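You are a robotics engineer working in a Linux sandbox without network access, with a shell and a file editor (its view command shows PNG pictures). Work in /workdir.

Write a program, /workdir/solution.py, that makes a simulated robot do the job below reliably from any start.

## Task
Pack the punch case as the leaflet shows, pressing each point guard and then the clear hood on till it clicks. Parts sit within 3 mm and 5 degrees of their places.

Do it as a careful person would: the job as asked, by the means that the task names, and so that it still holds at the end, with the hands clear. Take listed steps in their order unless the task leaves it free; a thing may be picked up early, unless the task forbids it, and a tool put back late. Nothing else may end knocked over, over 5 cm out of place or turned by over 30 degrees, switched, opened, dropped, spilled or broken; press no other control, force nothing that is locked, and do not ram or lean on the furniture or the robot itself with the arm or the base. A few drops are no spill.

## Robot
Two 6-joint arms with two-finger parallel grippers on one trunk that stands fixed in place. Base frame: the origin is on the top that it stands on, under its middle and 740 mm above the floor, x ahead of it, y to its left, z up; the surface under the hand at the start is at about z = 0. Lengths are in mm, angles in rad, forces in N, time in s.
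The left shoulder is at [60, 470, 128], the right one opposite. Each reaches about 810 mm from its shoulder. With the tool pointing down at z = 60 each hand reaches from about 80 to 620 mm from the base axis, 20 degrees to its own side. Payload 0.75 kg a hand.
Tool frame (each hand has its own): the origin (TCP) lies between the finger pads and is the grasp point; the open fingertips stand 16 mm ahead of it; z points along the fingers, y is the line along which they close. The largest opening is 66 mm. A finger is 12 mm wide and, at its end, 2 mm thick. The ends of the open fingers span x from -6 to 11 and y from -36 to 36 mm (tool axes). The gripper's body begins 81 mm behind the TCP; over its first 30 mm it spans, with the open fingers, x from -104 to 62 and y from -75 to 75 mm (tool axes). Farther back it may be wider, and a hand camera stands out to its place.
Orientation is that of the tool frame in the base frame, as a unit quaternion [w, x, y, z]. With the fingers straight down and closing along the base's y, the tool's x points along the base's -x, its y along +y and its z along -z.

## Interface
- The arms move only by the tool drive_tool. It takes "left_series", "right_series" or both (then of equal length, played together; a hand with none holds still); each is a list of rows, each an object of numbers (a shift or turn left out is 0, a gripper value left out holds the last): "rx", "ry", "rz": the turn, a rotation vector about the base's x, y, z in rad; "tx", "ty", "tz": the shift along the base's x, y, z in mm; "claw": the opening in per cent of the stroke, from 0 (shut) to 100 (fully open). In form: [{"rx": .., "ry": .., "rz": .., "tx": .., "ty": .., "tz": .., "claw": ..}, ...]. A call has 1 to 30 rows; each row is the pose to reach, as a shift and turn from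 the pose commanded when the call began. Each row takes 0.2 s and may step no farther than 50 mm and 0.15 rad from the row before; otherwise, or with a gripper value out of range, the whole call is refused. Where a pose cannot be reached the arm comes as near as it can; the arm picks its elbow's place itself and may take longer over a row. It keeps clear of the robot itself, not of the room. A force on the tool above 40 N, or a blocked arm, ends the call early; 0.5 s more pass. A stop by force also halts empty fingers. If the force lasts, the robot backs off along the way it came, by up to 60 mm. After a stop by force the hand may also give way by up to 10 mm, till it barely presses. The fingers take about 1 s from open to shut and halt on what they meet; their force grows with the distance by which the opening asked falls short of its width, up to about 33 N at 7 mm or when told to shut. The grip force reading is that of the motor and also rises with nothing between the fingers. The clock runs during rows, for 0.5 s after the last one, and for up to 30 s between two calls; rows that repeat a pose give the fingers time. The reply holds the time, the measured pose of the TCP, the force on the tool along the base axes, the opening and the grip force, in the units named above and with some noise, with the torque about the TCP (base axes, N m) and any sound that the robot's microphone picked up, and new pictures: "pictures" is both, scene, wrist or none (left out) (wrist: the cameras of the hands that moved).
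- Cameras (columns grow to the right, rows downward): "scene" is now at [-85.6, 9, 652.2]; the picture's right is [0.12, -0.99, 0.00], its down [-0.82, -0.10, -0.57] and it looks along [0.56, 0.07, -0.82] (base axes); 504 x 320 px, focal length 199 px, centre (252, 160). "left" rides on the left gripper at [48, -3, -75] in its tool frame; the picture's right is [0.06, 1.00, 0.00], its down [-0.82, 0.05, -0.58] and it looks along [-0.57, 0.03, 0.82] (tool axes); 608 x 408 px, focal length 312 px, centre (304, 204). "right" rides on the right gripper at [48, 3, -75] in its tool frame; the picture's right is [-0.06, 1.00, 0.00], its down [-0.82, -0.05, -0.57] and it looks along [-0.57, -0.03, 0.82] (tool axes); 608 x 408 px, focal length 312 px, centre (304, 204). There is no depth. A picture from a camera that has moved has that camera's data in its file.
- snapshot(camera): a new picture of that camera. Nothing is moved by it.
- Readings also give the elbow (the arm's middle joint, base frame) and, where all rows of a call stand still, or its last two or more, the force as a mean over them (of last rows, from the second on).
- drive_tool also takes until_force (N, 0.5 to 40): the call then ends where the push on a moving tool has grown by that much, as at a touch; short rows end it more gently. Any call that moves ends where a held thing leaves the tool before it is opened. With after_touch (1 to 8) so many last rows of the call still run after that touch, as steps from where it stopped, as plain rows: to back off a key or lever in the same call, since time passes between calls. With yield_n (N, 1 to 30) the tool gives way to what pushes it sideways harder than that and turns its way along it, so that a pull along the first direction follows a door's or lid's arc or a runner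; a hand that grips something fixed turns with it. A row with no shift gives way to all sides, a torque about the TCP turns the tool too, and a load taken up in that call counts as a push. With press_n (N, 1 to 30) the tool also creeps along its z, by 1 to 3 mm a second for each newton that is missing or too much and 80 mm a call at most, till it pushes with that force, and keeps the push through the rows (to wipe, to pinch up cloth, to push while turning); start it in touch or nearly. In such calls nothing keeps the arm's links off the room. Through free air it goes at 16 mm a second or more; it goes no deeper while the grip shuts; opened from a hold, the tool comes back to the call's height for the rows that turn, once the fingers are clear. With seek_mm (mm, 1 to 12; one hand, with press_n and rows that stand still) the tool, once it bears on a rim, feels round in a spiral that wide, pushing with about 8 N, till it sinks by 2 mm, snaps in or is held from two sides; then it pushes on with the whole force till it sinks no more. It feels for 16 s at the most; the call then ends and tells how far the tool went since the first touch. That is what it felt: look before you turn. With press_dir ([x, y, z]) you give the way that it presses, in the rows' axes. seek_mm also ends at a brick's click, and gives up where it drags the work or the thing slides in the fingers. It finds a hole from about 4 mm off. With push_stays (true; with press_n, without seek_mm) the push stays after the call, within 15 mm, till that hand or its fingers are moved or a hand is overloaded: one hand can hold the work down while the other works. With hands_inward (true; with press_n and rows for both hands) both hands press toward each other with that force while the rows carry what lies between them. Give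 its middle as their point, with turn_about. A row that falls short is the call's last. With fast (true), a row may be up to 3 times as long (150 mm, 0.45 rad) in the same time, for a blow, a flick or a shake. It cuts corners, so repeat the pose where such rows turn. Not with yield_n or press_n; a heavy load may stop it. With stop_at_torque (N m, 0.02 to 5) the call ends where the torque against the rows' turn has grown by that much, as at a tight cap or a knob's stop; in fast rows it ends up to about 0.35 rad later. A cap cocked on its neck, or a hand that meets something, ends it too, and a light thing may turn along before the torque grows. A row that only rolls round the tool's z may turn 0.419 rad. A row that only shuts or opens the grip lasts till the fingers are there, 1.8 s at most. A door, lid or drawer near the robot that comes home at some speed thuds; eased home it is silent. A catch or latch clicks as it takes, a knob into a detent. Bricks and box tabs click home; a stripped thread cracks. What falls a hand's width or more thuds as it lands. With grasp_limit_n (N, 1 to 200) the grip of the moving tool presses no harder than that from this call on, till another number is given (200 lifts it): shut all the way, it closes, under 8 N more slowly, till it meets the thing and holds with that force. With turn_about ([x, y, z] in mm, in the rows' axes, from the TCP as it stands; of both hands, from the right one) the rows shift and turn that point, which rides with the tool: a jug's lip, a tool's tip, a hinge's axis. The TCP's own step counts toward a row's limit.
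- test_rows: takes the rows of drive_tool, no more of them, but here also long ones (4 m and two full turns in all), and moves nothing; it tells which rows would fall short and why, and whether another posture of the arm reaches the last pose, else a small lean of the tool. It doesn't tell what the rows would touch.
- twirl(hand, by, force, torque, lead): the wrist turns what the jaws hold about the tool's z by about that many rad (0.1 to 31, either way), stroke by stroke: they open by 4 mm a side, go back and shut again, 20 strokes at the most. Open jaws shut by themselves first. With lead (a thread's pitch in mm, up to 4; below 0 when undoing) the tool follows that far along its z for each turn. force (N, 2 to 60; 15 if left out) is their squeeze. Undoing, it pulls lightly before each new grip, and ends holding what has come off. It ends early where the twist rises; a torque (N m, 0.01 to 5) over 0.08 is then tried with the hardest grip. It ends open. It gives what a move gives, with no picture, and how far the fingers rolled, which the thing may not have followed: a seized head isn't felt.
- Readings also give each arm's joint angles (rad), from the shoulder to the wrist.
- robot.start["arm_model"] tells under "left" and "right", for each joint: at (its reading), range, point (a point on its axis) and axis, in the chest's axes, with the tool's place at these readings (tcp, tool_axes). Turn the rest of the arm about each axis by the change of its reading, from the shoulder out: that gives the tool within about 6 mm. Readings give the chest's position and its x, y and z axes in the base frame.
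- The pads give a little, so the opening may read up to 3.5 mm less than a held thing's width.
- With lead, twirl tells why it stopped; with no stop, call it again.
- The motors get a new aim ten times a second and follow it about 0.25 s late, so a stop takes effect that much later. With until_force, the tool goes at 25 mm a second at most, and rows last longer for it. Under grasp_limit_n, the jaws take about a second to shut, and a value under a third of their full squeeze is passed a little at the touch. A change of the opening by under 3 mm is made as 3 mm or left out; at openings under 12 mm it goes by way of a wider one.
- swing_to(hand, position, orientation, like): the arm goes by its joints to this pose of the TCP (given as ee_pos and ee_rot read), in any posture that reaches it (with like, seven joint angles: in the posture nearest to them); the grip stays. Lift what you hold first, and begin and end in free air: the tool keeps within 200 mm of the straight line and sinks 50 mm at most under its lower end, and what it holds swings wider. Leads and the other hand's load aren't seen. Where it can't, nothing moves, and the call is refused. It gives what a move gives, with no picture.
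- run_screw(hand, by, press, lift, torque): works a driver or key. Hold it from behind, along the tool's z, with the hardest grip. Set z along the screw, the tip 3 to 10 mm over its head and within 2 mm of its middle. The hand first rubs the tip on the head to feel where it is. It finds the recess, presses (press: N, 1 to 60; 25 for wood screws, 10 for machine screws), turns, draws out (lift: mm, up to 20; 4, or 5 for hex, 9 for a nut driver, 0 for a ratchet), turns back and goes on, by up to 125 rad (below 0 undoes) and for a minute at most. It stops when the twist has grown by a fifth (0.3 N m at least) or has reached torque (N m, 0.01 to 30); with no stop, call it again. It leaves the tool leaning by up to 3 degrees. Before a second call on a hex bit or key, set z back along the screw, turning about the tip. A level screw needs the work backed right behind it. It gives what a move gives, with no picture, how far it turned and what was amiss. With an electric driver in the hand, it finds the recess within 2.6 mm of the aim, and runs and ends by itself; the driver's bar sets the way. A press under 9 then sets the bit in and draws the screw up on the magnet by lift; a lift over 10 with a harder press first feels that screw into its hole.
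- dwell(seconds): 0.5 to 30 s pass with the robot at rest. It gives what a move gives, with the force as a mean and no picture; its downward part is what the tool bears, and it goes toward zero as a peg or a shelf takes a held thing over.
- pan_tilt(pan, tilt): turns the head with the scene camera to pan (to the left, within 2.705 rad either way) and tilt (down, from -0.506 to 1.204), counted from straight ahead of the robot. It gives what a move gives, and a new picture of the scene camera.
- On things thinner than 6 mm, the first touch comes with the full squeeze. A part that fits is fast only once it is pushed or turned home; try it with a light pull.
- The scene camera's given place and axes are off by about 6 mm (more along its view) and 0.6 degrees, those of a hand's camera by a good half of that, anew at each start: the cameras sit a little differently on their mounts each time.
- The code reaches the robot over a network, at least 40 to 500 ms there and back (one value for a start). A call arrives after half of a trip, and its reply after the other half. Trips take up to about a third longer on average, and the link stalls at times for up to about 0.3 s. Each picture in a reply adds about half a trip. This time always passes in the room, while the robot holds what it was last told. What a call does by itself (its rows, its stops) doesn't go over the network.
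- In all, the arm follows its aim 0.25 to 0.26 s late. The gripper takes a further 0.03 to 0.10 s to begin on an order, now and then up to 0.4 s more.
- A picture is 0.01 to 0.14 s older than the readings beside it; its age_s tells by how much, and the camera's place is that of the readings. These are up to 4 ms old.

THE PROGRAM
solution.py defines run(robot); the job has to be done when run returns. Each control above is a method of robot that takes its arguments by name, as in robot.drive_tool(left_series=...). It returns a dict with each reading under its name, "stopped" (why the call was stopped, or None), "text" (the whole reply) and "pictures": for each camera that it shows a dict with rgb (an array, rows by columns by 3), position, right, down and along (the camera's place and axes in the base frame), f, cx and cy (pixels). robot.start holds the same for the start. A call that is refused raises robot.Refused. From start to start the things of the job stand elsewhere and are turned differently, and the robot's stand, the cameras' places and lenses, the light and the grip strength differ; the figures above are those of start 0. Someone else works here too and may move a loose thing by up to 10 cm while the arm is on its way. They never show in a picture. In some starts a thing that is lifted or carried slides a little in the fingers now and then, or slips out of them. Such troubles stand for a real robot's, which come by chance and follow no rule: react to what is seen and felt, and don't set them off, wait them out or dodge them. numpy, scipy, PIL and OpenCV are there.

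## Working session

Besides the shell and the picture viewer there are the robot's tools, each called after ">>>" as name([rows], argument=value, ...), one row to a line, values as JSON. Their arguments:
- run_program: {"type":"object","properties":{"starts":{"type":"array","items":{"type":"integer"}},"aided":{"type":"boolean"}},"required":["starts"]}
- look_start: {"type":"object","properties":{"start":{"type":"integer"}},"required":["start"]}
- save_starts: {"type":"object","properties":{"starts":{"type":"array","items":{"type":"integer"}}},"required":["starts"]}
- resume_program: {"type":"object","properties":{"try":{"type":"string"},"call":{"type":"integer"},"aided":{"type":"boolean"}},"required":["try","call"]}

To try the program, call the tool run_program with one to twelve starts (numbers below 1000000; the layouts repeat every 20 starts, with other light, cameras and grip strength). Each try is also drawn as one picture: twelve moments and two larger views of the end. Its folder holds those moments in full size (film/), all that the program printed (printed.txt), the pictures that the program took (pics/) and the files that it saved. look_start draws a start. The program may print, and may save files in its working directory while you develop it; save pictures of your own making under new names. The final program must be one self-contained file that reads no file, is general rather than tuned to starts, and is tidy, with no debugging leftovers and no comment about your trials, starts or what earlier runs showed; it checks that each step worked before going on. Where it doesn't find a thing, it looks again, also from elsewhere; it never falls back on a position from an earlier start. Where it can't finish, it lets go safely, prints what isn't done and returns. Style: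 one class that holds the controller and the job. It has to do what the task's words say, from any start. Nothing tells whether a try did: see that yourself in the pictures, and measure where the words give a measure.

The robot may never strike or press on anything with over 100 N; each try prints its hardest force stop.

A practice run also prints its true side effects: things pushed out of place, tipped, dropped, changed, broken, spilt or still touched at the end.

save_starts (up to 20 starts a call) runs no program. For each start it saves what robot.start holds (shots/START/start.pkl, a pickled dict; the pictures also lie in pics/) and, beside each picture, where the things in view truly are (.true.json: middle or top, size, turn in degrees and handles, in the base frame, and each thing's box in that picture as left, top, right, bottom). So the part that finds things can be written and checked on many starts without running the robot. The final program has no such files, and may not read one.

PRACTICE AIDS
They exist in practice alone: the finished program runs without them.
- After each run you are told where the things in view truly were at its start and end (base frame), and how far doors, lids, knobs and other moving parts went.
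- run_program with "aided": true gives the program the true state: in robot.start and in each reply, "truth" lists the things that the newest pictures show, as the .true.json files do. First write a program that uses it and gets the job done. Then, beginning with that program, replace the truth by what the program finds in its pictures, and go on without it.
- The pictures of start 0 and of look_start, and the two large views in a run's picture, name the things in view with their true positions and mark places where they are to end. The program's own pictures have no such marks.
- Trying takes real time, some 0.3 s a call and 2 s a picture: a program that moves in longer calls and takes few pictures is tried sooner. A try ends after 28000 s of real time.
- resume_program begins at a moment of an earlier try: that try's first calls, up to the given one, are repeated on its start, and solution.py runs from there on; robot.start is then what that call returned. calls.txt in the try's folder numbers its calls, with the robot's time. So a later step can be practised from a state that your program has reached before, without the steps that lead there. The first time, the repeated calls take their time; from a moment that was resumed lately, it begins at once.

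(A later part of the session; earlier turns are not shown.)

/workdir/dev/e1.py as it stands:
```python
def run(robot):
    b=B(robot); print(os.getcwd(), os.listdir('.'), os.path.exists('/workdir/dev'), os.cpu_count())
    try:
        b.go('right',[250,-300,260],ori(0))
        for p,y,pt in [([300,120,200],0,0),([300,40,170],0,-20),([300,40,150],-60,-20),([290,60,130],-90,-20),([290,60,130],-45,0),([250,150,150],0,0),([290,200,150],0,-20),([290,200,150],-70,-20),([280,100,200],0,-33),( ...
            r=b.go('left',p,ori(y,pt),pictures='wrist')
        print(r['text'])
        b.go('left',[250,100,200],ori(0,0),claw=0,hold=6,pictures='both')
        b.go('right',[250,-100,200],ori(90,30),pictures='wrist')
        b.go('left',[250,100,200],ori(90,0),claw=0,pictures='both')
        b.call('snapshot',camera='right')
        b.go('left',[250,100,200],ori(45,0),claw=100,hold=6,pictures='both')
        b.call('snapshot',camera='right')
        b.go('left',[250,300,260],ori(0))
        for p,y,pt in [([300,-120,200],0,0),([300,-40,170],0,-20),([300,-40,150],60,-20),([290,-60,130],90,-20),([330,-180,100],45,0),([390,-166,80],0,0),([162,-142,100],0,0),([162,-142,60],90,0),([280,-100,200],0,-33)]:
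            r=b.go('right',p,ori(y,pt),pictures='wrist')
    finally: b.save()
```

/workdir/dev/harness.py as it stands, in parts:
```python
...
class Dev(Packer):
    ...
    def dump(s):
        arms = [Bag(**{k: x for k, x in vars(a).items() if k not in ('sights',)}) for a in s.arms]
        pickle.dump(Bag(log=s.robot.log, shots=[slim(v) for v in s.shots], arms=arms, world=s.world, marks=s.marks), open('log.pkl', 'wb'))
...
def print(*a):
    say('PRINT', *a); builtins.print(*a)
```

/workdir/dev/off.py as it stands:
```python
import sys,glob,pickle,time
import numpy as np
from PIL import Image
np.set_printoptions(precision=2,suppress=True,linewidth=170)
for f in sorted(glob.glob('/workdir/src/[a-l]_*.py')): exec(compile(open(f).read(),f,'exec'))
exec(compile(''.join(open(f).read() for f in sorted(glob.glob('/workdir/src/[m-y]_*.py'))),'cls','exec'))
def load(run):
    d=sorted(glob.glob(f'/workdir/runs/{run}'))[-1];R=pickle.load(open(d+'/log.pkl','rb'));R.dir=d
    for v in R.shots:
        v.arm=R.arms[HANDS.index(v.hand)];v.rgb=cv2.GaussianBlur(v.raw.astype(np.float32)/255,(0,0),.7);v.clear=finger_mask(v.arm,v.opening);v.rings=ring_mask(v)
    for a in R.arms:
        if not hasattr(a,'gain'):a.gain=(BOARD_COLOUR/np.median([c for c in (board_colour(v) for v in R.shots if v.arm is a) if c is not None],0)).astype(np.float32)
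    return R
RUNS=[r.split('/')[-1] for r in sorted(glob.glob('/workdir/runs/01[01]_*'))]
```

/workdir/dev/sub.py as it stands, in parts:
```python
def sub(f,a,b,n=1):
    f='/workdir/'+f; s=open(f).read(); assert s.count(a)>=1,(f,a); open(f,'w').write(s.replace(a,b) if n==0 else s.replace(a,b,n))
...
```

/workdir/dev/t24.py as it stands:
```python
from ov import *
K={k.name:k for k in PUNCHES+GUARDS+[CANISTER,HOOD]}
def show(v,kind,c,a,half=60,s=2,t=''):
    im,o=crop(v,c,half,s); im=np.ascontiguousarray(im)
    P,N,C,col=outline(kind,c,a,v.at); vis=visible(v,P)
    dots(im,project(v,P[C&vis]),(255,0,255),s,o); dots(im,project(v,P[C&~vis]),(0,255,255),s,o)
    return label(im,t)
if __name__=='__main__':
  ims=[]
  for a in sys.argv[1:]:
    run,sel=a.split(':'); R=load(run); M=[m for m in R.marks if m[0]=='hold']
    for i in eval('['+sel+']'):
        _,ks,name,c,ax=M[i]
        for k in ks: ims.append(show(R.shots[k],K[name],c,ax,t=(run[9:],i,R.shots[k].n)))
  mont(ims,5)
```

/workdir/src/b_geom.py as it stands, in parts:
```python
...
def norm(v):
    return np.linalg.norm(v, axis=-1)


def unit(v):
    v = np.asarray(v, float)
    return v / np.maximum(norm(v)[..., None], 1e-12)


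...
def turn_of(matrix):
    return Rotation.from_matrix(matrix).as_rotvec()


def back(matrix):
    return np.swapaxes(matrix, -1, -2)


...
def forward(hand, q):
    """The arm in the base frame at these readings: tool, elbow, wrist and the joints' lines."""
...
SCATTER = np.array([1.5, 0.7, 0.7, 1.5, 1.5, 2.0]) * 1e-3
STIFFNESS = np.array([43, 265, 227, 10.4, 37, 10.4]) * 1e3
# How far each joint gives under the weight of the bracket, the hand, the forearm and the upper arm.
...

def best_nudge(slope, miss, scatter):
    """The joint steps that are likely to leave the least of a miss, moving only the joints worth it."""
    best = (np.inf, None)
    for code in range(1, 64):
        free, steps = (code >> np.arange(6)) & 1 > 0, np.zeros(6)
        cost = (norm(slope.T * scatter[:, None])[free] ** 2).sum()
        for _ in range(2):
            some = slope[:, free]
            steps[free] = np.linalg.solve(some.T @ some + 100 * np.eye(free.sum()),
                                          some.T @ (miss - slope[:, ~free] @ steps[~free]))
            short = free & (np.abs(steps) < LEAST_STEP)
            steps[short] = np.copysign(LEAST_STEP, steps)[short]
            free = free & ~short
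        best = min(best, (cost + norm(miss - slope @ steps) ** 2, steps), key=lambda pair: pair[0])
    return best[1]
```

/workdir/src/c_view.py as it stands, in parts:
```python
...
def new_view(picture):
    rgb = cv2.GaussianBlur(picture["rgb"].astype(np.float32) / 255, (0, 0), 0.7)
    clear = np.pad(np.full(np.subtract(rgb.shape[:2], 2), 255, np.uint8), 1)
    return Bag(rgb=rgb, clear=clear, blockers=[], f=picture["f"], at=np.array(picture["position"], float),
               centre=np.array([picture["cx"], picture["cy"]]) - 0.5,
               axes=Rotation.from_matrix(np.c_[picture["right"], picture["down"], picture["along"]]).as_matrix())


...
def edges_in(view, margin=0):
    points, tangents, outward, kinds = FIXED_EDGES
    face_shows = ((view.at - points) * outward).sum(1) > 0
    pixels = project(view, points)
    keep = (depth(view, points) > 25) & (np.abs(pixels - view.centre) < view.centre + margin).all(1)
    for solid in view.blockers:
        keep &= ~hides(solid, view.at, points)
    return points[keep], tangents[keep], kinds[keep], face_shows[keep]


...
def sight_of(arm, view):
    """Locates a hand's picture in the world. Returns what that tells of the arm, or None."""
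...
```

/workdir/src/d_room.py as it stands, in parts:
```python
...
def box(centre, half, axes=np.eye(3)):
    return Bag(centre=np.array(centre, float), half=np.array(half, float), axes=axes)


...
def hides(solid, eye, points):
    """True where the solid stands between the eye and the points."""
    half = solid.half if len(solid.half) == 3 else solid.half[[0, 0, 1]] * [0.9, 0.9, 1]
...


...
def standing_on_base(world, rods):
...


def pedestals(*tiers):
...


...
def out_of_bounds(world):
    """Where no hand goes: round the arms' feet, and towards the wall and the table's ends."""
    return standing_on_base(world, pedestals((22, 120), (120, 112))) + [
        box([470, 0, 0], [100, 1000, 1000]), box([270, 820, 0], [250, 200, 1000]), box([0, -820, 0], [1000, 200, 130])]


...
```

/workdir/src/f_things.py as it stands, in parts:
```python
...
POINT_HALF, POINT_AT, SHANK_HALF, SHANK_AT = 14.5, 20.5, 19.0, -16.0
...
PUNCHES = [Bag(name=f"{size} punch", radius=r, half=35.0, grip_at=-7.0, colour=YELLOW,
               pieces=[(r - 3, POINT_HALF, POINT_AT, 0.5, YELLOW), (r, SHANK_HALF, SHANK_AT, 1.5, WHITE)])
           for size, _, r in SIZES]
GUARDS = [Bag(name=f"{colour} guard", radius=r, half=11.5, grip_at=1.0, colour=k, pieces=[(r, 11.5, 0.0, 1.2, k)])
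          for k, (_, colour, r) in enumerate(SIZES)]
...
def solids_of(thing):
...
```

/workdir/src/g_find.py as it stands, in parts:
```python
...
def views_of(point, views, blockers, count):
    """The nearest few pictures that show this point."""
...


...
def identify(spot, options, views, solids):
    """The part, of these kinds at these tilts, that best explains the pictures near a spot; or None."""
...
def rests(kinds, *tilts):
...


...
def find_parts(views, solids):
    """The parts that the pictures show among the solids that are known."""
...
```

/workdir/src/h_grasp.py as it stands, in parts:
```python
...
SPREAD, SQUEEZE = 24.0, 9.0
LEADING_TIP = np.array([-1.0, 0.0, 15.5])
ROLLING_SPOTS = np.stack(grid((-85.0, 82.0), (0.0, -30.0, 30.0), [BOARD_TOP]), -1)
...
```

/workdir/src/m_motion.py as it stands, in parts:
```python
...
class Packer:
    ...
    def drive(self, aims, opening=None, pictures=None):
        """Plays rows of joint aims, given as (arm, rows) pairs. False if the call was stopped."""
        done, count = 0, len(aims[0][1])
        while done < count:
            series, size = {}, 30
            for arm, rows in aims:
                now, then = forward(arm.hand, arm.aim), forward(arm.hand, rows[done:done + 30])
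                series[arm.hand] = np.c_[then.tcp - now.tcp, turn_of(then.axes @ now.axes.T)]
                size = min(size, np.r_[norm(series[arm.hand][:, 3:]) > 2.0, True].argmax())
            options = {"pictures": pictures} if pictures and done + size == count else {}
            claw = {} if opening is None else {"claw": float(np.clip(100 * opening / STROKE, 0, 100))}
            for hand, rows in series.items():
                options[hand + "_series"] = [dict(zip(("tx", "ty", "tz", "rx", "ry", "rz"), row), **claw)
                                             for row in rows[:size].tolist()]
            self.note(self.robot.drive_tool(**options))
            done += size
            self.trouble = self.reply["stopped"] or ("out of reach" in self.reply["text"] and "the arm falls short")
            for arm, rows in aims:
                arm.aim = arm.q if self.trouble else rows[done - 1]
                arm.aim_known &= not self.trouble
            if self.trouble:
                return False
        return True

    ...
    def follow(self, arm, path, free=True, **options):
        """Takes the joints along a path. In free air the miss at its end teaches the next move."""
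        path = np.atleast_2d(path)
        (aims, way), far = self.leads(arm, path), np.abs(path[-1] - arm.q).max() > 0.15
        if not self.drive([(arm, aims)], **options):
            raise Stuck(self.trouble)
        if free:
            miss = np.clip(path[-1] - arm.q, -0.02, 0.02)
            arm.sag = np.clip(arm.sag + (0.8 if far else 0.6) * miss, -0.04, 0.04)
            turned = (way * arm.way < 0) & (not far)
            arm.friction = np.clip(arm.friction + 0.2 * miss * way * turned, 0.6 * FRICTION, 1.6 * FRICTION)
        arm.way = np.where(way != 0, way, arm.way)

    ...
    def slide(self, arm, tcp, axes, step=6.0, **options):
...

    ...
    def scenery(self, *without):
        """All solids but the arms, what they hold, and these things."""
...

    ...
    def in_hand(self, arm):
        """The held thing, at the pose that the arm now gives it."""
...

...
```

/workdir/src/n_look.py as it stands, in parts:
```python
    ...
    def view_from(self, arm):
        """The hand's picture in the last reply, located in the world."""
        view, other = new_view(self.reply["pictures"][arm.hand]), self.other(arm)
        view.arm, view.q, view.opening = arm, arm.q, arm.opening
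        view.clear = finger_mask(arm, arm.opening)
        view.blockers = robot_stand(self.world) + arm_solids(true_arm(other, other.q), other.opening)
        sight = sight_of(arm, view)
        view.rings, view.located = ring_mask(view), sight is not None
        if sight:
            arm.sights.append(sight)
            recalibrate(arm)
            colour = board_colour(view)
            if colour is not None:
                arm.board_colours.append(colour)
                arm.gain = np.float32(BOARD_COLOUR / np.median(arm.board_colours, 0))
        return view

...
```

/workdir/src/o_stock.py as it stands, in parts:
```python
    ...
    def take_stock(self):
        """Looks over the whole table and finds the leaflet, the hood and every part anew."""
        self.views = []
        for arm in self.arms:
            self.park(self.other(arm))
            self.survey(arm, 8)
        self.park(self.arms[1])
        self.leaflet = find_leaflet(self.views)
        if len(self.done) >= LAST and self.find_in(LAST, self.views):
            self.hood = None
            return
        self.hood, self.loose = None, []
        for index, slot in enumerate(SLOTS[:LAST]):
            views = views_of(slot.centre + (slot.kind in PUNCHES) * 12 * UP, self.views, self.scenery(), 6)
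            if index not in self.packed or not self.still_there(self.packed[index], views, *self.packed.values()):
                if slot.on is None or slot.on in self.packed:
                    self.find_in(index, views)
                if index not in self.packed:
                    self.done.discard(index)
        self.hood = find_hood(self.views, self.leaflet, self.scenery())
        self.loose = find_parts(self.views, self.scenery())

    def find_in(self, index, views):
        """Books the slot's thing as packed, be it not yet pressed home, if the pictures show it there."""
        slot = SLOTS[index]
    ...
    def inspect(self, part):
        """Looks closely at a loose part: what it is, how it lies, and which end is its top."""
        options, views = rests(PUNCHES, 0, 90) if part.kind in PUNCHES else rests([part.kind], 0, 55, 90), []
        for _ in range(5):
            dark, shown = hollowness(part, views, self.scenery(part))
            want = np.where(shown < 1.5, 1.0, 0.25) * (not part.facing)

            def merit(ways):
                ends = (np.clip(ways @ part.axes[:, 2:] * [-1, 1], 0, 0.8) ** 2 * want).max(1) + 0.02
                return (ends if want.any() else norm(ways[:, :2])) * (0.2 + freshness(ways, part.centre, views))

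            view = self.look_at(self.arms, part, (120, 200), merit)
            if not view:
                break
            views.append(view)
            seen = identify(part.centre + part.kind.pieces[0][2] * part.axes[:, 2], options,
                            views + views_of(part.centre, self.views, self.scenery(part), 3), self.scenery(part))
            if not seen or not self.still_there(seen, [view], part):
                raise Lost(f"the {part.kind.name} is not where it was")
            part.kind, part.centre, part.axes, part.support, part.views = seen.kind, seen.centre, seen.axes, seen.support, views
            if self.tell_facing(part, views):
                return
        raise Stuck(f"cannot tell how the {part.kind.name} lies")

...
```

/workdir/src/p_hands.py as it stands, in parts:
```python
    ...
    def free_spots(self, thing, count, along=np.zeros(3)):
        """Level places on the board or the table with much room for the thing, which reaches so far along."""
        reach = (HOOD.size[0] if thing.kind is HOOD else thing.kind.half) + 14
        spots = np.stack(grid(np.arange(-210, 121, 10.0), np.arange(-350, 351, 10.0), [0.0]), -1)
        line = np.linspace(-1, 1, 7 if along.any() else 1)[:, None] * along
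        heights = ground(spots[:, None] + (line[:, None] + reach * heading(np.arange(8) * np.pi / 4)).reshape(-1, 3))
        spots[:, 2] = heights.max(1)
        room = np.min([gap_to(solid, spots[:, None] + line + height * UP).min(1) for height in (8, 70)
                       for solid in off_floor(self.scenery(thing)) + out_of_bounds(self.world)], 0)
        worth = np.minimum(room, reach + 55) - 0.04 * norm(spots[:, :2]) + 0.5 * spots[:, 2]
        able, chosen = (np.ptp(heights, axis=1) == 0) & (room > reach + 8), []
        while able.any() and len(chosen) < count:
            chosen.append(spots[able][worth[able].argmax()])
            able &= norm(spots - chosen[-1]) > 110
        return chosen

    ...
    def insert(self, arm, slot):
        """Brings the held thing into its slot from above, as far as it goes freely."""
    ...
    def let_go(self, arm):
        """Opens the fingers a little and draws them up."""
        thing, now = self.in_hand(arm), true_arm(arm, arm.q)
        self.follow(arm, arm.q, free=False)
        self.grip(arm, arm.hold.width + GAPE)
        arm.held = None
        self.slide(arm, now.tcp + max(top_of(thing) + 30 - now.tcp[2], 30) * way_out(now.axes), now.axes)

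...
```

View /workdir/v/m.png

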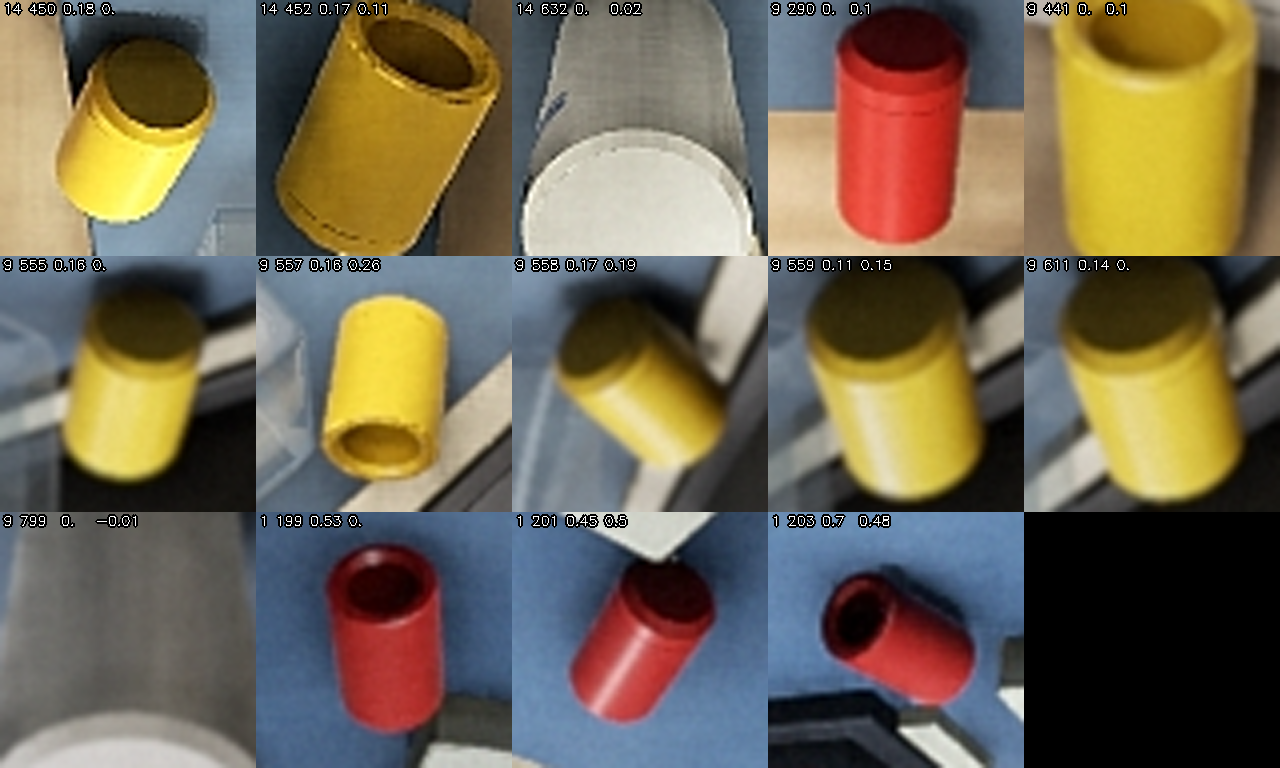

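```bash
cd /workdir; cat dev/t55.py; cat dev/ov.py | head -40; cat truth.txt | head -30
```

```text
from t24 import *
import re
ims=[]
for run,ns in (('018_start14',(450,452,632)),('018_start9',(290,441,555,557,558,559,611,799)),('018_start1',(199,201,203))):
    R=load(run); L=open(R.dir+'/trace.txt').read().split('\n')
    for n in ns:
        l=[x for x in L if re.match(r'\d+ inspected',x) and int(x.split()[0])>=n][0]
        c=np.array(re.findall(r'\[(.*?)\]',l)[0].split(),float); v=[s for s in R.shots if s.n==n][-1]
        f=[x for x in L if x.startswith('%d facing'%n)][0]
        ims.append(label(crop(v,c,32,4)[0],run[9:]+' %d '%n+re.findall(r'\[(.*?)\]',f)[0]))
mont(ims,5)
from off import *
def draw(im,v,P,col=(255,0,255),closed=False,s=1,o=(0,0)):
    P=np.asarray(P,float)
    if closed:P=np.vstack([P,P[:1]])
    for a,b in zip(P[:-1],P[1:]):
        Q=a+(b-a)*np.linspace(0,1,3)[:,None]
        if (depth(v,Q)<10).any():continue
        px=(project(v,Q)-o+.5)*s-.5
        if np.abs(px).max()<1e4:cv2.polylines(im,[np.rint(px*16).astype(np.int32)],False,col,1,cv2.LINE_AA,4)
def dots(im,px,col=(255,0,255),s=1,o=(0,0),r=1):
    for p in (np.asarray(px).reshape(-1,2)-o+.5)*s-.5:
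        if np.abs(p).max()<1e4:cv2.circle(im,tuple(np.rint(p*16).astype(int).tolist()),int(r*16),col,-1,cv2.LINE_AA,4)
def circ(c,r,n=24):return np.array(c)+r*heading(np.arange(n+1)*2*np.pi/n)
def mont(ims,cols,f='/workdir/v/m.png'):
    ims=list(ims)
    while len(ims)%cols:ims.append(ims[0]*0)
    Image.fromarray(np.vstack([np.hstack(ims[i:i+cols]) for i in range(0,len(ims),cols)])).save(f)
def crop(v,p,half=40,s=3):
    c=np.rint(project(v,p)).astype(int);o=c-half
    im=np.pad(v.raw,((half*3,half*3),(half*3,half*3),(0,0)))
    o=np.clip(o,-3*half,np.array([608,408])+half)
    im=im[o[1]+3*half:o[1]+5*half,o[0]+3*half:o[0]+5*half]
    return cv2.resize(im,None,fx=s,fy=s,interpolation=cv2.INTER_CUBIC),o
def label(im,t):
    im=np.ascontiguousarray(im);cv2.putText(im,str(t),(3,13),0,.45,(0,0,0),3);cv2.putText(im,str(t),(3,13),0,.45,(255,255,255),1);return im
--- 0
   case foot              [290.0, 10.0, 27.0] [220.0, 58.0, 30.0] yaw -90.0 tilt 0 [12.0, 42.0] 
   clear case hood        [395.0, 10.0, 53.0] [213.0, 51.0, 81.0] yaw -90.0 tilt 0 [12.0, 93.0] 
   green point guard      [324.0, -263.0, 24.0] [20.0, 20.0, 23.0] yaw -16.0 tilt 0 [12.0, 35.0] 
   green point guard      [328.0, -179.0, 24.0] [20.0, 20.0, 23.0] yaw 23.0 tilt 0 [12.0, 35.0] 
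   large order punch      [393.0, 242.0, 47.0] [20.0, 20.0, 70.0] yaw -75.0 tilt 0 [12.0, 82.0] 
   large order punch      [407.0, 166.0, 47.0] [20.0, 20.0, 70.0] yaw 115.0 tilt 0 [12.0, 82.0] 
   medium order punch     [264.0, 263.0, 48.0] [17.0, 17.0, 70.0] yaw -90.0 tilt 0 [13.0, 83.0] 
   medium order punch     [316.0, 167.0, 48.0] [17.0, 17.0, 70.0] yaw -90.0 tilt 0 [13.0, 83.0] 
   punch case board       [310.0, 10.0, 11.0] [580.0, 260.0, 22.0] yaw -90.0 tilt 0 [0.0, 22.0] 
   punch case leaflet     [575.0, 10.0, 133.0] [420.0, 193.0, 265.0] yaw -90.0 tilt 0 [0.0, 265.0] 
   red point guard        [154.0, -38.0, 7.0] [14.0, 14.0, 23.0] yaw 150.0 tilt 90 [-1.0, 15.0] 
   silica gel canister    [463.0, -103.0, 20.0] [22.0, 22.0, 48.0] yaw -157.0 tilt 61 [-2.0, 43.0] 
   small order punch      [264.0, 167.0, 48.0] [14.0, 14.0, 70.0] yaw -90.0 tilt 0 [13.0, 83.0] 
   small order punch      [316.0, 215.0, 48.0] [14.0, 14.0, 70.0] yaw -90.0 tilt 0 [13.0, 83.0] 
   yellow point guard     [162.0, -142.0, 8.0] [17.0, 17.0, 23.0] yaw -9.0 tilt 90 [0.0, 17.0] 
   yellow point guard     [398.0, -166.0, 20.0] [17.0, 17.0, 23.0] yaw -96.0 tilt 90 [12.0, 29.0] 
--- 1
   case foot              [190.0, 10.0, 27.0] [220.0, 58.0, 30.0] yaw -90.0 tilt 0 [12.0, 42.0] 
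   clear case hood        [295.0, 10.0, 53.0] [213.0, 51.0, 81.0] yaw -90.0 tilt 0 [12.0, 93.0] 
   green point guard      [249.0, -272.0, 24.0] [20.0, 20.0, 23.0] yaw 18.0 tilt 0 [12.0, 35.0] 
   green point guard      [286.0, -125.0, 24.0] [20.0, 20.0, 23.0] yaw 107.0 tilt 0 [12.0, 35.0] 
   large order punch      [231.0, 292.0, 47.0] [20.0, 20.0, 70.0] yaw -93.0 tilt 0 [12.0, 82.0] 
   large order punch      [338.0, 183.0, 47.0] [20.0, 20.0, 70.0] yaw -39.0 tilt 0 [12.0, 82.0] 
   medium order punch     [164.0, 263.0, 48.0] [17.0, 17.0, 70.0] yaw -90.0 tilt 0 [13.0, 83.0] 
   medium order punch     [216.0, 167.0, 48.0] [17.0, 17.0, 70.0] yaw -90.0 tilt 0 [13.0, 83.0] 
   punch case leaflet     [468.0, -7.0, 133.0] [420.0, 193.0, 265.0] yaw -90.0 tilt 0 [0.0, 265.0] 
   red point guard        [93.0, -342.0, 7.0] [14.0, 14.0, 23.0] yaw -101.0 tilt 90 [-2.0, 16.0] 
   red point guard        [129.0, 138.0, 19.0] [14.0, 14.0, 23.0] yaw 15.0 tilt 90 [12.0, 26.0] 
   silica gel canister    [335.0, -147.0, 36.0] [22.0, 22.0, 48.0] yaw -65.0 tilt 0 [12.0, 60.0] 
```

```bash
cd /workdir; tail -qn1 runs/018_start*/trace.txt | cut -c1-150; grep -h " IN [0-5] True" runs/018_start*/trace.txt | sed -e 's/  */ /g' | awk 'NR%3==0' | head -24; python3 - <<'E'
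import re,numpy as np
P=[(l[3:26].strip(),[float(x) for x in re.findall(r'\[(.*?)\]',l)[0].split(',')]) for l in open('truth.txt') if l.startswith('   ') and ('guard' in l or 'order' in l or 'canister' in l or 'hood' in l)]
A=np.array([p[1] for p in P]);print(A.min(0),A.max(0));print(sorted(A[:,0])[:12])
E
wc -l runs/018_start*/calls.txt; ls runs/018_start5 runs/018_start5/pics | head -12; du -sh runs; df -h /workdir | tail -1
```

```text
543 === slot 11
286 real 676 cpu 154
880 real 3170 cpu 551
600 IN 12 False [-0.31 -0.27  2.87] tilt 0.2 sup 0.29/59
918 IN 13 False [1.74 0.22 0.7 ] tilt 2.4 sup 0.29/516
1090 real 3752 cpu 723
113 IN 2 True [-0.04 -0.28 -0.7 ] tilt 0.1 sup 0.85/57
196 IN 5 True [-0.19 -0.03 -0.57] tilt 0.1 sup 0.80/55
113 IN 2 True [ 0.28 0.22 -1.17] tilt 0.3 sup 0.76/54
197 IN 5 True [-0.33 0.71 -0.18] tilt 0.7 sup 0.70/56
133 IN 2 True [-0.1 -0.13 -0.5 ] tilt 0.1 sup 0.79/53
281 IN 5 True [ 0.38 0.07 -0.42] tilt 0.3 sup 0.77/55
127 IN 2 True [ 0.06 -0.22 -0.6 ] tilt 0.1 sup 0.85/56
214 IN 5 True [ 0.1 0.36 -0.53] tilt 0.2 sup 0.84/53
131 IN 2 True [-0.34 0.78 -0.46] tilt 0.3 sup 0.85/57
233 IN 5 True [-0.23 0.07 -0.46] tilt 0.2 sup 0.85/56
132 IN 2 True [ 0.35 0.05 -0.76] tilt 0.3 sup 0.85/54
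238 IN 5 True [ 0.02 -0.08 -0.09] tilt 0.1 sup 0.81/56
[  39. -342.    7.] [501. 351.  53.]
[np.float64(39.0), np.float64(52.0), np.float64(55.0), np.float64(57.0), np.float64(60.0), np.float64(61.0), np.float64(84.0), np.float64(91.0), np.float64(93.0), np.float64(98.0), np.float64(99.0), np.float64(100.0)]
  543 runs/018_start0/calls.txt
  286 runs/018_start1/calls.txt
  880 runs/018_start14/calls.txt
  918 runs/018_start5/calls.txt
 1090 runs/018_start9/calls.txt
 3717 total
runs/018_start5:
calls.txt
film
film.png
pics
printed.txt
solution.py
trace.txt

runs/018_start5/pics:
000_left.json
000_left.png
3.5G	runs
/dev/vda        252G  5.2G   76G   7% /
```

```bash
cd /workdir/dev; cp -r ../src /tmp/src_018; cat > /tmp/fix1.py <<'E'
import sys; sys.path.insert(0,'/workdir/dev')
from sub import *
sub('src/b_geom.py','STIFFNESS = np.array([43, 265, 227, 10.4, 37, 10.4]) * 1e3','STIFFNESS = np.array([146, 240, 240, 80, 120, 24]) * 1e3')
sub('src/h_grasp.py','LEADING_TIP = np.array([-1.0, 0.0, 15.5])','LEADING_TIP = np.array([-3.0, 0.0, 15.5])')
# densify
sub('src/b_geom.py','def best_nudge(','''def in_short_steps(aims):
    """Pairs of an arm and its rows, with rows put in where any of the arms would step too far."""
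    paths, counts = [np.vstack([arm.aim, rows]) for arm, rows in aims], 1
    for (arm, _), path in zip(aims, paths):
        a = forward(arm.hand, path)
        steps = np.maximum(norm(np.diff(a.tcp, axis=0)) / 44, norm(turn_of(a.axes[1:] @ back(a.axes[:-1]))) / 0.13)
        counts = np.maximum(counts, np.ceil(steps).astype(int))
    return [(arm, np.vstack([np.linspace(a, b, n + 1)[1:] for a, b, n in zip(path, path[1:], counts)]))
            for (arm, _), path in zip(aims, paths)]


def best_nudge(''')
sub('src/m_motion.py','''        done, count = 0, len(aims[0][1])
''','''        aims = in_short_steps(aims)
        done, count = 0, len(aims[0][1])
''')
sub('src/m_motion.py','''        if free:
            miss = np.clip(''','''        if free and np.abs(path[-1] - arm.q).max() > 0.06:
            arm.aim_known = False
        if free:
            miss = np.clip(''')
sub('src/d_room.py','''    """Where no hand goes: round the arms' feet, and towards the wall and the table's ends."""
    return standing_on_base(world, pedestals((22, 120), (120, 112))) + [
        box(''','''    """Where no hand goes: round the arms' feet, behind the mast, and towards the wall and the table's ends."""
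    behind = [box(([x, 0, 0] - world.origin) @ world.axes, [200, y, 1000], world.axes.T) for x, y in ((-250, 280), (-420, 1000))]
    return standing_on_base(world, pedestals((22, 120), (120, 112))) + behind + [
        box(''')
sub('src/p_hands.py','''        able, chosen = (np.ptp(heights, axis=1) == 0) & (room > reach + 8), []
''','''        ahead = spots @ self.world.axes[0] + self.world.origin[0] > 80
        able, chosen = (np.ptp(heights, axis=1) == 0) & (room > reach + 8) & ahead, []
''')
# stale views
sub('src/o_stock.py','''        options, views = rests(PUNCHES, 0, 90) if part.kind in PUNCHES else rests([part.kind], 0, 55, 90), []
''','''        options = rests(PUNCHES, 0, 90) if part.kind in PUNCHES else rests([part.kind], 0, 55, 90)
        views, earlier = [], part.views[:3]
''')
sub('src/o_stock.py','''            seen = identify(part.centre + part.kind.pieces[0][2] * part.axes[:, 2], options,
                            views + views_of(part.centre, self.views, self.scenery(part), 3), self.scenery(part))
''','''            spot = part.centre + part.kind.pieces[0][2] * part.axes[:, 2]
            seen = identify(spot, options, views + earlier, self.scenery(part))
''')
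sub('src/o_stock.py','''        self.loose = find_parts(self.views, self.scenery())
''','''        self.loose = find_parts(self.views, self.scenery())
        for part in self.loose:
            part.views = views_of(part.centre, self.views, self.scenery(part), 3)
''')
sub('src/p_hands.py','''        arm.held = None
        self.slide(arm, now.tcp + max(''','''        arm.held, thing.views = None, []
        self.slide(arm, now.tcp + max(''')
# screens
sub('src/c_view.py','''    for solid in view.blockers:
        keep &= ~hides(solid, view.at, points)
    return points[keep]''','''    for solid in view.blockers + view.screens:
        keep &= ~hides(solid, view.at, points)
    return points[keep]''')
sub('src/c_view.py','clear=clear, blockers=[], f=','clear=clear, blockers=[], screens=[], f=')
sub('src/n_look.py','''        sight = sight_of(arm, view)
        view.rings''','''        things = [self.hood, *self.packed.values(), *(self.in_hand(some) for some in self.arms if some.held)]
        view.screens = [solid for thing in filter(None, things) for solid in solids_of(thing)]
        sight = sight_of(arm, view)
        view.rings''')
# radii
sub('src/f_things.py','pieces=[(r - 3, POINT_HALF','pieces=[(r - 3.3, POINT_HALF')
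sub('src/f_things.py','pieces=[(r, 11.5, 0.0, 1.2, k)]','pieces=[(r - 0.3, 11.35, 0.0, 1.2, k)]')
E
python3 /tmp/fix1.py; cd ..; ./build.sh x_all; ./tr.sh 018_start14 230 330 | head -70
```

```text
2316 solution.py
248 IN 5 False [-0.15 0.03 8.] tilt 0.2 sup 0.05/69
248 IN 6 False [0. 0. 0.] tilt 0.0 sup 0.00/0
248 IN 7 False [0. 0. 0.] tilt 0.0 sup 0.00/0
248 IN 8 False [0. 0. 0.] tilt 0.0 sup 0.00/0
248 IN 9 False [0. 0. 0.] tilt 0.0 sup 0.00/0
248 IN 10 False [0. 0. 0.] tilt 0.0 sup 0.00/0
248 IN 12 False [-0.09 0.03 -2.07] tilt 0.1 sup 0.21/43
248 stock leaflet [265. 20. 136.] [0.5 -0. 0.9] 0.88
248 stock hood [114. -52. 26.] [1. -0.2 -0.] 0.42
248 stock yellow guard [-99. -103. 20.] [-0.2 1. -0.] 0.93
248 stock green guard [-41. -258. 23.] [-0. 0. 1.] 0.89
248 stock large punch [-200. -158. 35.] [-0. 0. 1.] 0.86
248 stock green guard [38. -194. 23.] [0. -0. 1.] 0.89
248 stock red guard [-75. -59. 19.] [-0.9 0.4 0.] 0.87
248 stock red guard [-137. -263. 7.] [1. 0. -0.] 0.86
248 stock yellow guard [141. -204. 20.] [0.3 1. 0.] 0.88
248 stock canister [-9. -146. 36.] [-0. -0. 1.] 0.83
248 === slot 5
250 inspected large punch [-200.33 -157.64 34.95] [-0. 0. 1.] 0.83
250 MOVE large punch right w34 lean 0 wd 20 direct
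254 settle 0.11 [-0.16 -0.03 -0.07]
256 settle 1.07 [-0.65 -0.56 -0.49]
257 grip 0 -> 19.0 32.8
258 grip 0 -> 19.0 33.2
259 hold n1 [1.6 1.4 1.25] d [-0.1 -0.3 -0.] turn [-0.2 -0.3 -0.] sup 0.71/22 open 19.0
260 hold n1 [1.29 1.09 0.94] d [-0. -0.2 0.] turn [-0.2 -0.3 -0.] sup 0.71/20 open 19.0
263 hold n2 [1.14 1.06 1.01] d [-0.1 -0.2 -0.1] turn [-0.2 -0.3 -0.] sup 0.68/30 open 19.0
271 settle 4.52 [0.6 1.46 2.47]
272 lower 8.5 foot [-0.01 -58.78 37.2] tilt 1.2 F [1.4, 2.3, -2.2]
274 sunk [0.29 -0.21 6.69] tilt 0.1 [-2.3, -7.3, -3.0]
276 grip 31.0 -> 31.0 0.0
281 IN 5 True [0.38 0.07 -0.42] tilt 0.3 sup 0.77/55
281 === slot 6
283 facing True [0. 0.05] [0. 4.11]
283 inspected red guard [-74.79 -58.67 19.08] [-0.91 0.42 0.] 0.85
283 MOVE red guard left w26 lean 57 wd 14 direct
286 settle 0.29 [-0.05 0.43 -0.39]
289 settle 1.04 [-0.42 -0.71 -0.36]
290 grip 0 -> 12.6 33.3
291 grip 0 -> 12.6 32.5
292 hold n1 [1.69 1.49 1.34] d [-0.3 0. -0.1] turn [0. 0.1 0.] sup 0.70/10 open 12.6
294 hold n1 [1.65 1.45 1.32] d [0.1 0. 0.1] turn [0. 0.4 0.] sup 0.68/10 open 12.5
299 hold n2 [2.38 2.32 2.27] d [0.3 -0. -0.8] turn [0. 0.5 0.1] sup 0.75/25 open 12.5
306 settle 1.20 [0.08 -0.34 -1.44]
307 lower 12.5 foot [-0.49 87.34 82.71] tilt 1.0 F [2.1, -4.7, 0.0]
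309 sunk [-0.56 -0.27 2.44] tilt 0.2 [-0.3, -1.0, -0.9]
311 grip 25.0 -> 24.5 0.0
315 IN 6 True [-0.1 -0.54 1.14] tilt 0.2 sup 0.87/64
321 settle 0.49 [0.1 -0.38 -0.46]
322 touch [-0.05 86.46 95.14] 1 [0.58 87.24 95.34]
323 tip [0.57 87.4 95.01] [1.1, -2.0, 5.2] lag [3. 13. 5. -1. 3. 6.]
324 tip [0.31 87.65 94.61] [5.7, -8.5, 12.0] lag [3. 21. 10. -1. 2. 0.]
325 TEXT heard: snap
325 tip [-0.01 88. 93.89] [2.5, -3.0, 12.4] lag [2. 29. 14. 2. 2. -1.]
326 tip [-0.63 88.12 94.82] [-1.3, 1.8, -3.2] lag [1. -4. -2. -1. -1. -1.]
330 IN 6 True [-0.09 -0.32 0.] tilt 0.1 sup 0.79/54
330 === slot 7
```

```bash
cd /workdir; for r in 0 3 5 9 14; do echo "== $r"; grep -E "lower|SETBACK|=== slot|sunk" runs/018_start$r/trace.txt | awk '{ if ($2=="===") printf "\n%s slot %s:", $1,$4; else if ($2=="lower") printf " L"; else if ($2=="sunk") printf " S"; else printf " [%s]", substr($0,index($0,"SETBACK")+17,60)}' | sed -e 's/solution\.//g' | cut -c1-260; echo; done
```

```text
== 0

30 slot 0: L S
55 slot 1: L S
87 slot 2: L S
113 slot 3: L S
143 slot 4: L S
169 slot 5: L S
196 slot 6: L S
239 slot 7: [>.Lost: the red guard is not where it was ['fill', 'next_par]
265 slot 7: L S
302 slot 8: L S
343 slot 9: L S
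387 slot 10: L L L L L L L L L L L L [>.Stuck: the green guard does not go in ['fill', 'insert']] L
501 slot 10: L S
543 slot 11:

== 3

34 slot 0: L S
66 slot 1: L S
98 slot 2: L S
127 slot 3: L S
154 slot 4: L S
186 slot 5: L S
214 slot 6: [>.Lost: the red guard is not where it was ['fill', 'next_par]
243 slot 6: L S
283 slot 7: L [>.Lost: the red guard is not where it was ['fill', 'next_par]
336 slot 7: L S
385 slot 8: L [>.Lost: the yellow guard is not where it was ['fill', 'next_]
435 slot 8: L S
479 slot 9: [>.Stuck: cannot tell how the yellow guard lies ['fill', 'nex]
506 slot 9: [>.Stuck: cannot tell how the yellow guard lies ['fill', 'nex]
536 slot 9: [>.Stuck: cannot tell how the yellow guard lies ['fill', 'nex]
567 slot 9: [>.Stuck: cannot tell how the yellow guard lies ['fill', 'nex]

== 5

31 slot 0: L S
63 slot 1: L L L S
103 slot 2: L S
131 slot 3: L S
163 slot 4: L S
192 slot 5: L L L S
233 slot 6: L S
274 slot 7: L S
323 slot 8: L S
370 slot 9: L L L S
428 slot 10: L S
466 slot 11: [>.Stuck: cannot tell how the green guard lies ['fill', 'next]
501 slot 11: L L L L L L L S
573 slot 12: [>.Lost: the canister is not where it was ['fill', 'next_part]
607 slot 12: L S
644 slot 13: [>.Stuck: stopped in row 11 (right hand): the force on the to]
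690 slot 13: [>.Stuck: stopped in row 9 (left hand): the force on the tool]
737 slot 13: [>.Stuck: stopped in row 8 (left hand): the force on the tool]
780 slot 13: [>.Stuck: stopped in row 10 (left hand): the force on the too]
826 slot 13: [>.Stuck: stopped in row 12 (right hand): the force on the to]
874 slot 13: [>.Stuck: stopped in row 11 (right hand): the force on the to]

== 9

32 slot 0: L S
64 slot 1: L S
92 slot 2: L L L S
132 slot 3: L S
164 slot 4: L S
189 slot 5: L L L S
238 slot 6: L S
289 slot 7: L S
336 slot 8: L [>.Lost: the yellow guard is not where it was ['fill', 'next_]
390 slot 8: L L L S
439 slot 9: [>.Stuck: the hand is held off its place ['fill', 'insert', '] L L L L L
505 slot 9: [>.Stuck: stopped in row 9 (left hand): the force on the tool]
553 slot 9: [>.Stuck: stopped in row 10 (right hand): the force on the to]
609 slot 9: L [>.Lost: the yellow guard is not where it was ['fill', 'next_]
659 slot 9: L S
712 slot 10: L S
761 slot 11: L S
798 slot 12: L S
823 slot 13: [>.Stuck: stopped in row 8 (right hand): the force on the too]
870 slot 13: [>.Lost: the hood is not where it was ['fill', 'upright_hood']
902 slot 13: [>.Stuck: stopped in row 7 (right hand): the force on the too]
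950 slot 13: [>.Lost: the hood is not where it was ['fill', 'upright_hood']
981 slot 13: [>.Stuck: stopped in row 10 (left hand): the force on the too]
1024 slot 13: [>.Stuck: stopped in row 8 (right hand): the force on the too]
1069 slot 13: [>.Stuck: stopped in row 10 (left hand): the force on the too]

== 14

31 slot 0: L S
68 slot 1: L S
101 slot 2: L S
133 slot 3: L S
161 slot 4: L S
194 slot 5: L [>.Lost: the large punch is not where it was ['fill', 'next_p]
248 slot 5: L S
281 slot 6: L S
330 slot 7: L L L L L L L S
409 slot 8: L S
449 slot 9: L [>.Lost: the yellow guard is not where it was ['fill', 'next_]
502 slot 9: L S
542 slot 10: L S
581 slot 11: L L L S
631 slot 12: L S
659 slot 13: [>.Stuck: stopped in row 12 (right hand): the force on the to]
704 slot 13: [>.Stuck: stopped in row 12 (left hand): the force on the too]
747 slot 13: [>.Stuck: stopped in row 11 (left hand): the force on the too]
792 slot 13: [>.Lost: the hood is not to be seen ['fill', 'upright_hood', ]
815 slot 13: [>.Stuck: stopped in row 11 (left hand): the force on the too]
860 slot 13: [row 1 steps farther than a row can; nothing moved ['fill', '] [row 1 steps farther than a row can; nothing moved ['take_sto]
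```

```bash
cd /workdir; grep -h -B1 -E "^[0-9]+ lower" runs/018_start{0,3,5,9,14}/trace.txt | grep -v "^--" | sed -e 's/  */ /g; s/\[ /[/g; s/ \]/]/g' | paste - - | grep -v "lower -9" | awk '{print}' | sed -e 's/F \[.*//' | cut -c1-120 | head -90
```

```text
47 settle 1.00 [0.34 0.08 -0.17]	48 lower 11.1 foot [-0.29 87.47 35.59] tilt 1.5 
79 settle 1.02 [0.21 -0.29 0.54]	80 lower 10.4 foot [-0.75 59.01 36.82] tilt 0.4 
105 settle 1.03 [-0.35 0.08 0.57]	106 lower 10.4 foot [-0.5 29.53 34.87] tilt 1.6 
134 settle 0.81 [0.03 -0.28 0.26]	135 lower 10.7 foot [-0.42 0.81 36.19] tilt 0.8 
161 settle 1.03 [0.22 0.28 0.34]	162 lower 10.6 foot [0.05 -28.56 35.69] tilt 1.3 
187 settle 0.88 [0.1 -0.11 0.09]	188 lower 10.9 foot [-0.27 -57. 35.58] tilt 1.5 
216 settle 0.88 [0.31 0.01 -0.2]	217 lower 11.2 foot [-0.92 87.3 79.84] tilt 1.9 
283 settle 1.02 [0.13 -0.34 0.9]	284 lower 10.0 foot [0.27 59.45 82.54] tilt 1.3 
321 settle 1.14 [0.22 0.34 0.95]	322 lower 10.0 foot [0.11 28.24 80.25] tilt 1.4 
366 settle 1.23 [-0.05 0.28 1.]	367 lower 10.0 foot [-0.07 -1.5 81.74] tilt 1.7 
411 settle 1.81 [0.59 -0.24 -2.07]	412 lower 13.0 foot [-0.14 -27.48 87.64] tilt 0.5 
434 settle 0.98 [-0.14 -0.01 -0.73]	435 lower 11.7 foot [0.73 -26.13 89.45] tilt 0.9 
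449 settle 1.02 [-0.29 0.21 0.23]	450 lower 10.7 foot [2.07 -25.45 90.16] tilt 0.5 
472 settle 0.63 [0.29 0.73 -0.63]	473 lower 7.1 foot [-140.59 -2.62 0.81] tilt 0.6 
520 settle 0.97 [-0.13 -0.19 1.16]	521 lower 9.8 foot [-0.11 -28.5 85.34] tilt 0.7 
58 settle 0.37 [0.05 0.01 0.21]	59 lower 10.7 foot [-1.1 88.1 36.21] tilt 0.8 
90 settle 2.93 [-0.72 0.73 -0.79]	91 lower 11.7 foot [-0.25 58.51 34.92] tilt 1.2 
119 settle 1.49 [-0.34 0.39 0.46]	120 lower 10.5 foot [-0.45 29.61 34.51] tilt 1.2 
145 settle 0.74 [-0.12 0.15 0.19]	146 lower 10.8 foot [-0.43 0.36 34.9] tilt 1.4 
177 settle 1.26 [-0.44 0.01 0.41]	178 lower 10.5 foot [-0.25 -28.5 36.38] tilt 1.0 
206 settle 0.70 [0.15 0.05 0.84]	207 lower 10.1 foot [-0.2 -57.67 35.4] tilt 0.9 
260 settle 1.01 [0.05 0.13 0.45]	261 lower 10.6 foot [0.22 87.09 83.16] tilt 1.2 
301 settle 0.95 [0.19 -0.64 -0.95]	302 lower 7.4 foot [-62.78 -188.31 18.64] tilt 90.0 
361 settle 1.41 [-0.27 -0.1 -1.69]	362 lower 12.7 foot [-0.29 59.47 81.17] tilt 1.8 
401 settle 0.56 [0.15 0.3 0.56]	402 lower 5.9 foot [-62.87 -190.26 20.27] tilt 90.1 
457 settle 0.42 [-0.14 -0.01 0.51]	458 lower 10.5 foot [-1.57 28.85 82.1] tilt 0.7 
55 settle 3.66 [-0.5 1.18 -0.76]	56 lower 11.7 foot [-0.47 87.49 37.64] tilt 1.1 
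88 settle 2.04 [0.42 -0.57 1.34]	89 lower 9.6 foot [0.09 59.3 39.87] tilt 0.5 
96 lower 11.7 foot [-0.28 59.21 35.65] tilt 1.5 
123 lower 11.3 foot [-0.68 30.27 33.66] tilt 1.3 
155 lower 11.2 foot [-0.15 0.47 32.82] tilt 0.7 
183 lower 12.4 foot [-0.73 -28.09 35.25] tilt 1.4 
224 settle 0.70 [-0.02 0.03 0.13]	225 lower 10.9 foot [-0.03 -57.51 35.09] tilt 1.2 
254 settle 1.73 [-0.56 -0.23 0.83]	255 lower 10.3 foot [0.87 88.07 81.96] tilt 1.3 
298 settle 1.83 [-0.18 -0.61 0.3]	299 lower 10.7 foot [0.26 60.12 83.05] tilt 1.4 
346 settle 1.13 [-0.08 -0.39 0.85]	347 lower 10.1 foot [-0.07 28.5 79.29] tilt 1.4 
393 settle 0.73 [0.09 -0.24 0.32]	394 lower 10.7 foot [-0.62 -0.06 86.39] tilt 0.7 
404 lower 11.2 foot [0.59 -0.57 83.14] tilt 1.5 
447 lower 10.2 foot [-0.35 -29.05 84.39] tilt 1.1 
533 settle 1.39 [-0.42 -0.25 -0.23]	534 lower 11.3 foot [0.59 -57.47 87.72] tilt 0.6 
548 settle 1.26 [-0.09 0.03 -0.52]	549 lower 11.5 foot [-0.42 -59.85 81.27] tilt 2.1 
636 settle 3.47 [-0.87 -0.85 -2.61]	637 lower 13.6 foot [-1.07 -87.49 34.68] tilt 1.4 
56 settle 3.99 [-0.48 1.31 -0.43]	57 lower 11.4 foot [0.28 87.49 33.85] tilt 1.8 
83 settle 1.29 [-0.44 -0.11 0.35]	84 lower 10.6 foot [-0.27 58.68 37.38] tilt 1.7 
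112 settle 1.02 [-0.12 -0.34 0.56]	113 lower 10.4 foot [-0.09 29.43 38.8] tilt 0.2 
124 lower 11.7 foot [-0.23 29.68 35.86] tilt 1.6 
156 lower 10.5 foot [0.07 0.39 35.76] tilt 0.7 
181 lower 10.7 foot [-0.14 -28.51 35.3] tilt 1.3 
229 settle 2.12 [-0.44 0.6 0.83]	230 lower 10.1 foot [0.06 -57.6 36.02] tilt 1.1 
267 settle 0.95 [-0.08 -0.32 0.68]	268 lower 10.3 foot [0.11 87.33 84.31] tilt 0.8 
311 settle 1.34 [0.09 0.46 -0.98]	312 lower 12.0 foot [0.18 58.19 78.93] tilt 1.8 
353 settle 0.49 [0.98 -0.04 0.09]	354 lower 6.4 foot [97.48 -210.11 20.12] tilt 89.4 
409 settle 0.94 [-0.24 -0.23 0.55]	410 lower 10.5 foot [0.59 30.81 88.3] tilt 0.2 
417 lower 11.9 foot [1.19 28.81 81.93] tilt 1.3 
469 lower 8.0 foot [1.35 -0.13 125.43] tilt 1.3 
471 lower 8.0 foot [1.01 0.08 107.71] tilt 3.2 
473 lower 8.0 foot [0.25 -0.25 96.77] tilt 4.5 
627 lower 7.3 foot [98.88 -209.16 19.09] tilt 89.6 
686 lower 9.3 foot [-0.84 -2.35 83.38] tilt 1.0 
736 lower 11.1 foot [-0.13 -29.18 83.98] tilt 0.7 
778 lower 11.1 foot [0.89 -58.39 82.62] tilt 1.3 
816 lower 11.4 foot [-0.4 -88.08 35.2] tilt 1.5 
61 lower 9.4 foot [-1.18 87.75 35.87] tilt 0.8 
93 lower 10.7 foot [-0.37 58.49 34.57] tilt 1.2 
125 lower 11.9 foot [-0.08 29.29 34.28] tilt 1.2 
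153 lower 10.1 foot [-0.32 0.25 34.77] tilt 0.7 
186 lower 8.5 foot [-0.56 -27.37 34.06] tilt 1.4 
218 lower 5.6 foot [-199.96 -157.56 -0.3] tilt 0.7 
272 lower 8.5 foot [-0.01 -58.78 37.2] tilt 1.2 
307 lower 12.5 foot [-0.49 87.34 82.71] tilt 1.0 
366 settle 1.04 [-0. -0.28 -1.25]	367 lower 12.3 foot [-0.12 58.94 88.39] tilt 0.7 
383 settle 1.19 [0.27 -0.25 -1.43]	384 lower 12.5 foot [-1.27 56.55 82.42] tilt 0.8 
425 settle 0.43 [0.04 0.15 -0.36]	426 lower 11.4 foot [0.22 28.29 82.08] tilt 0.9 
469 settle 0.94 [-0.28 -0.61 0.94]	470 lower 5.6 foot [101.62 -241.64 20.37] tilt 90.3 
520 settle 0.51 [0.01 -0.15 -0.61]	521 lower 11.7 foot [-0.12 0.02 83.66] tilt 0.5 
559 settle 0.69 [0.16 0.13 0.1]	560 lower 10.9 foot [0.2 -29.85 82.8] tilt 1.2 
601 settle 1.30 [-0.19 -0.41 0.14]	602 lower 10.9 foot [0.77 -57.1 89.21] tilt 0.9 
609 lower 11.9 foot [0.85 -57.06 82.18] tilt 1.6 
652 lower 12.1 foot [-0.14 -87.33 36.96] tilt 0.6 
```

```bash
cd /workdir/dev; ls ../runs/*/log.pkl | tr '\n' ' '; cat > t56.py <<'E'
from ov import *
import re
out=[]
for d in sorted(glob.glob('/workdir/runs/01[3-8]_*/log.pkl')):
    run=d.split('/')[-2]; L=open(d.replace('log.pkl','trace.txt')).read().split('\n')
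    if not any(' facing ' in l for l in L): continue
    R=load(run); ns=[]
    for l in L:
        w=l.split()
        if len(w)>1 and w[1]=='facing': ns.append(int(w[0]))
        if len(w)>1 and w[1]=='SETBACK': ns=[]
        if len(w)>3 and w[1]=='inspected':
            if w[3]=='guard':
                c,a=[np.array(x.split(),float) for x in re.findall(r'\[(.*?)\]',l)[:2]]
                vs=[[s for s in R.shots if s.n==n][-1] for n in ns]
                for v in vs: v.arm=Bag(gain=v.arm.gain,hand=v.arm.hand); v.screens=[]
                out.append(Bag(run=run,colour=w[2],centre=c,axis=unit(a),views=[Bag(**{k:x for k,x in vars(v).items() if k not in('rgb','truth')}) for v in vs]))
            ns=[]
    del R
pickle.dump(out,open('/tmp/guards.pkl','wb')); print(len(out),sum(len(o.views) for o in out))
E
python3 t56.py
```

```text
../runs/003_start0/log.pkl ../runs/003_start2/log.pkl ../runs/004_start14/log.pkl ../runs/004_start19/log.pkl ../runs/004_start5/log.pkl ../runs/005_start2/log.pkl ../runs/006_start2/log.pkl ../runs/007_start5/log.pkl ../runs/008_start2/log.pkl ../runs/008_start5/log.pkl ../runs/009_start5/log.pkl ../runs/010_start1/log.pkl ../runs/010_start15/log.pkl ../runs/010_start9/log.pkl ../runs/011_start0/log.pkl ../runs/011_start11/log.pkl ../runs/011_start13/log.pkl ../runs/011_start14/log.pkl ../runs/011_start18/log.pkl ../runs/011_start3/log.pkl ../runs/011_start8/log.pkl ../runs/012_start15/log.pkl ../runs/012_start3/log.pkl ../runs/012_start8/log.pkl ../runs/012_start9/log.pkl ../runs/013_start1/log.pkl ../runs/013_start15/log.pkl ../runs/013_start8/log.pkl ../runs/014_start0/log.pkl ../runs/014_start1/log.pkl ../runs/014_start11/log.pkl ../runs/014_start15/log.pkl ../runs/014_start9/log.pkl ../runs/015_start0/log.pkl ../runs/015_start1/log.pkl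 ../runs/015_start11/log.pkl ../runs/015_start15/log.pkl ../runs/015_start9/log.pkl ../runs/016_start0/log.pkl ../runs/016_start1/log.pkl ../runs/016_start11/log.pkl ../runs/016_start12/log.pkl ../runs/016_start7/log.pkl ../runs/017_start0/log.pkl ../runs/017_start3/log.pkl ../runs/018_start1/log.pkl ../runs/018_start14/log.pkl ../runs/018_start9/log.pkl 28 35
```

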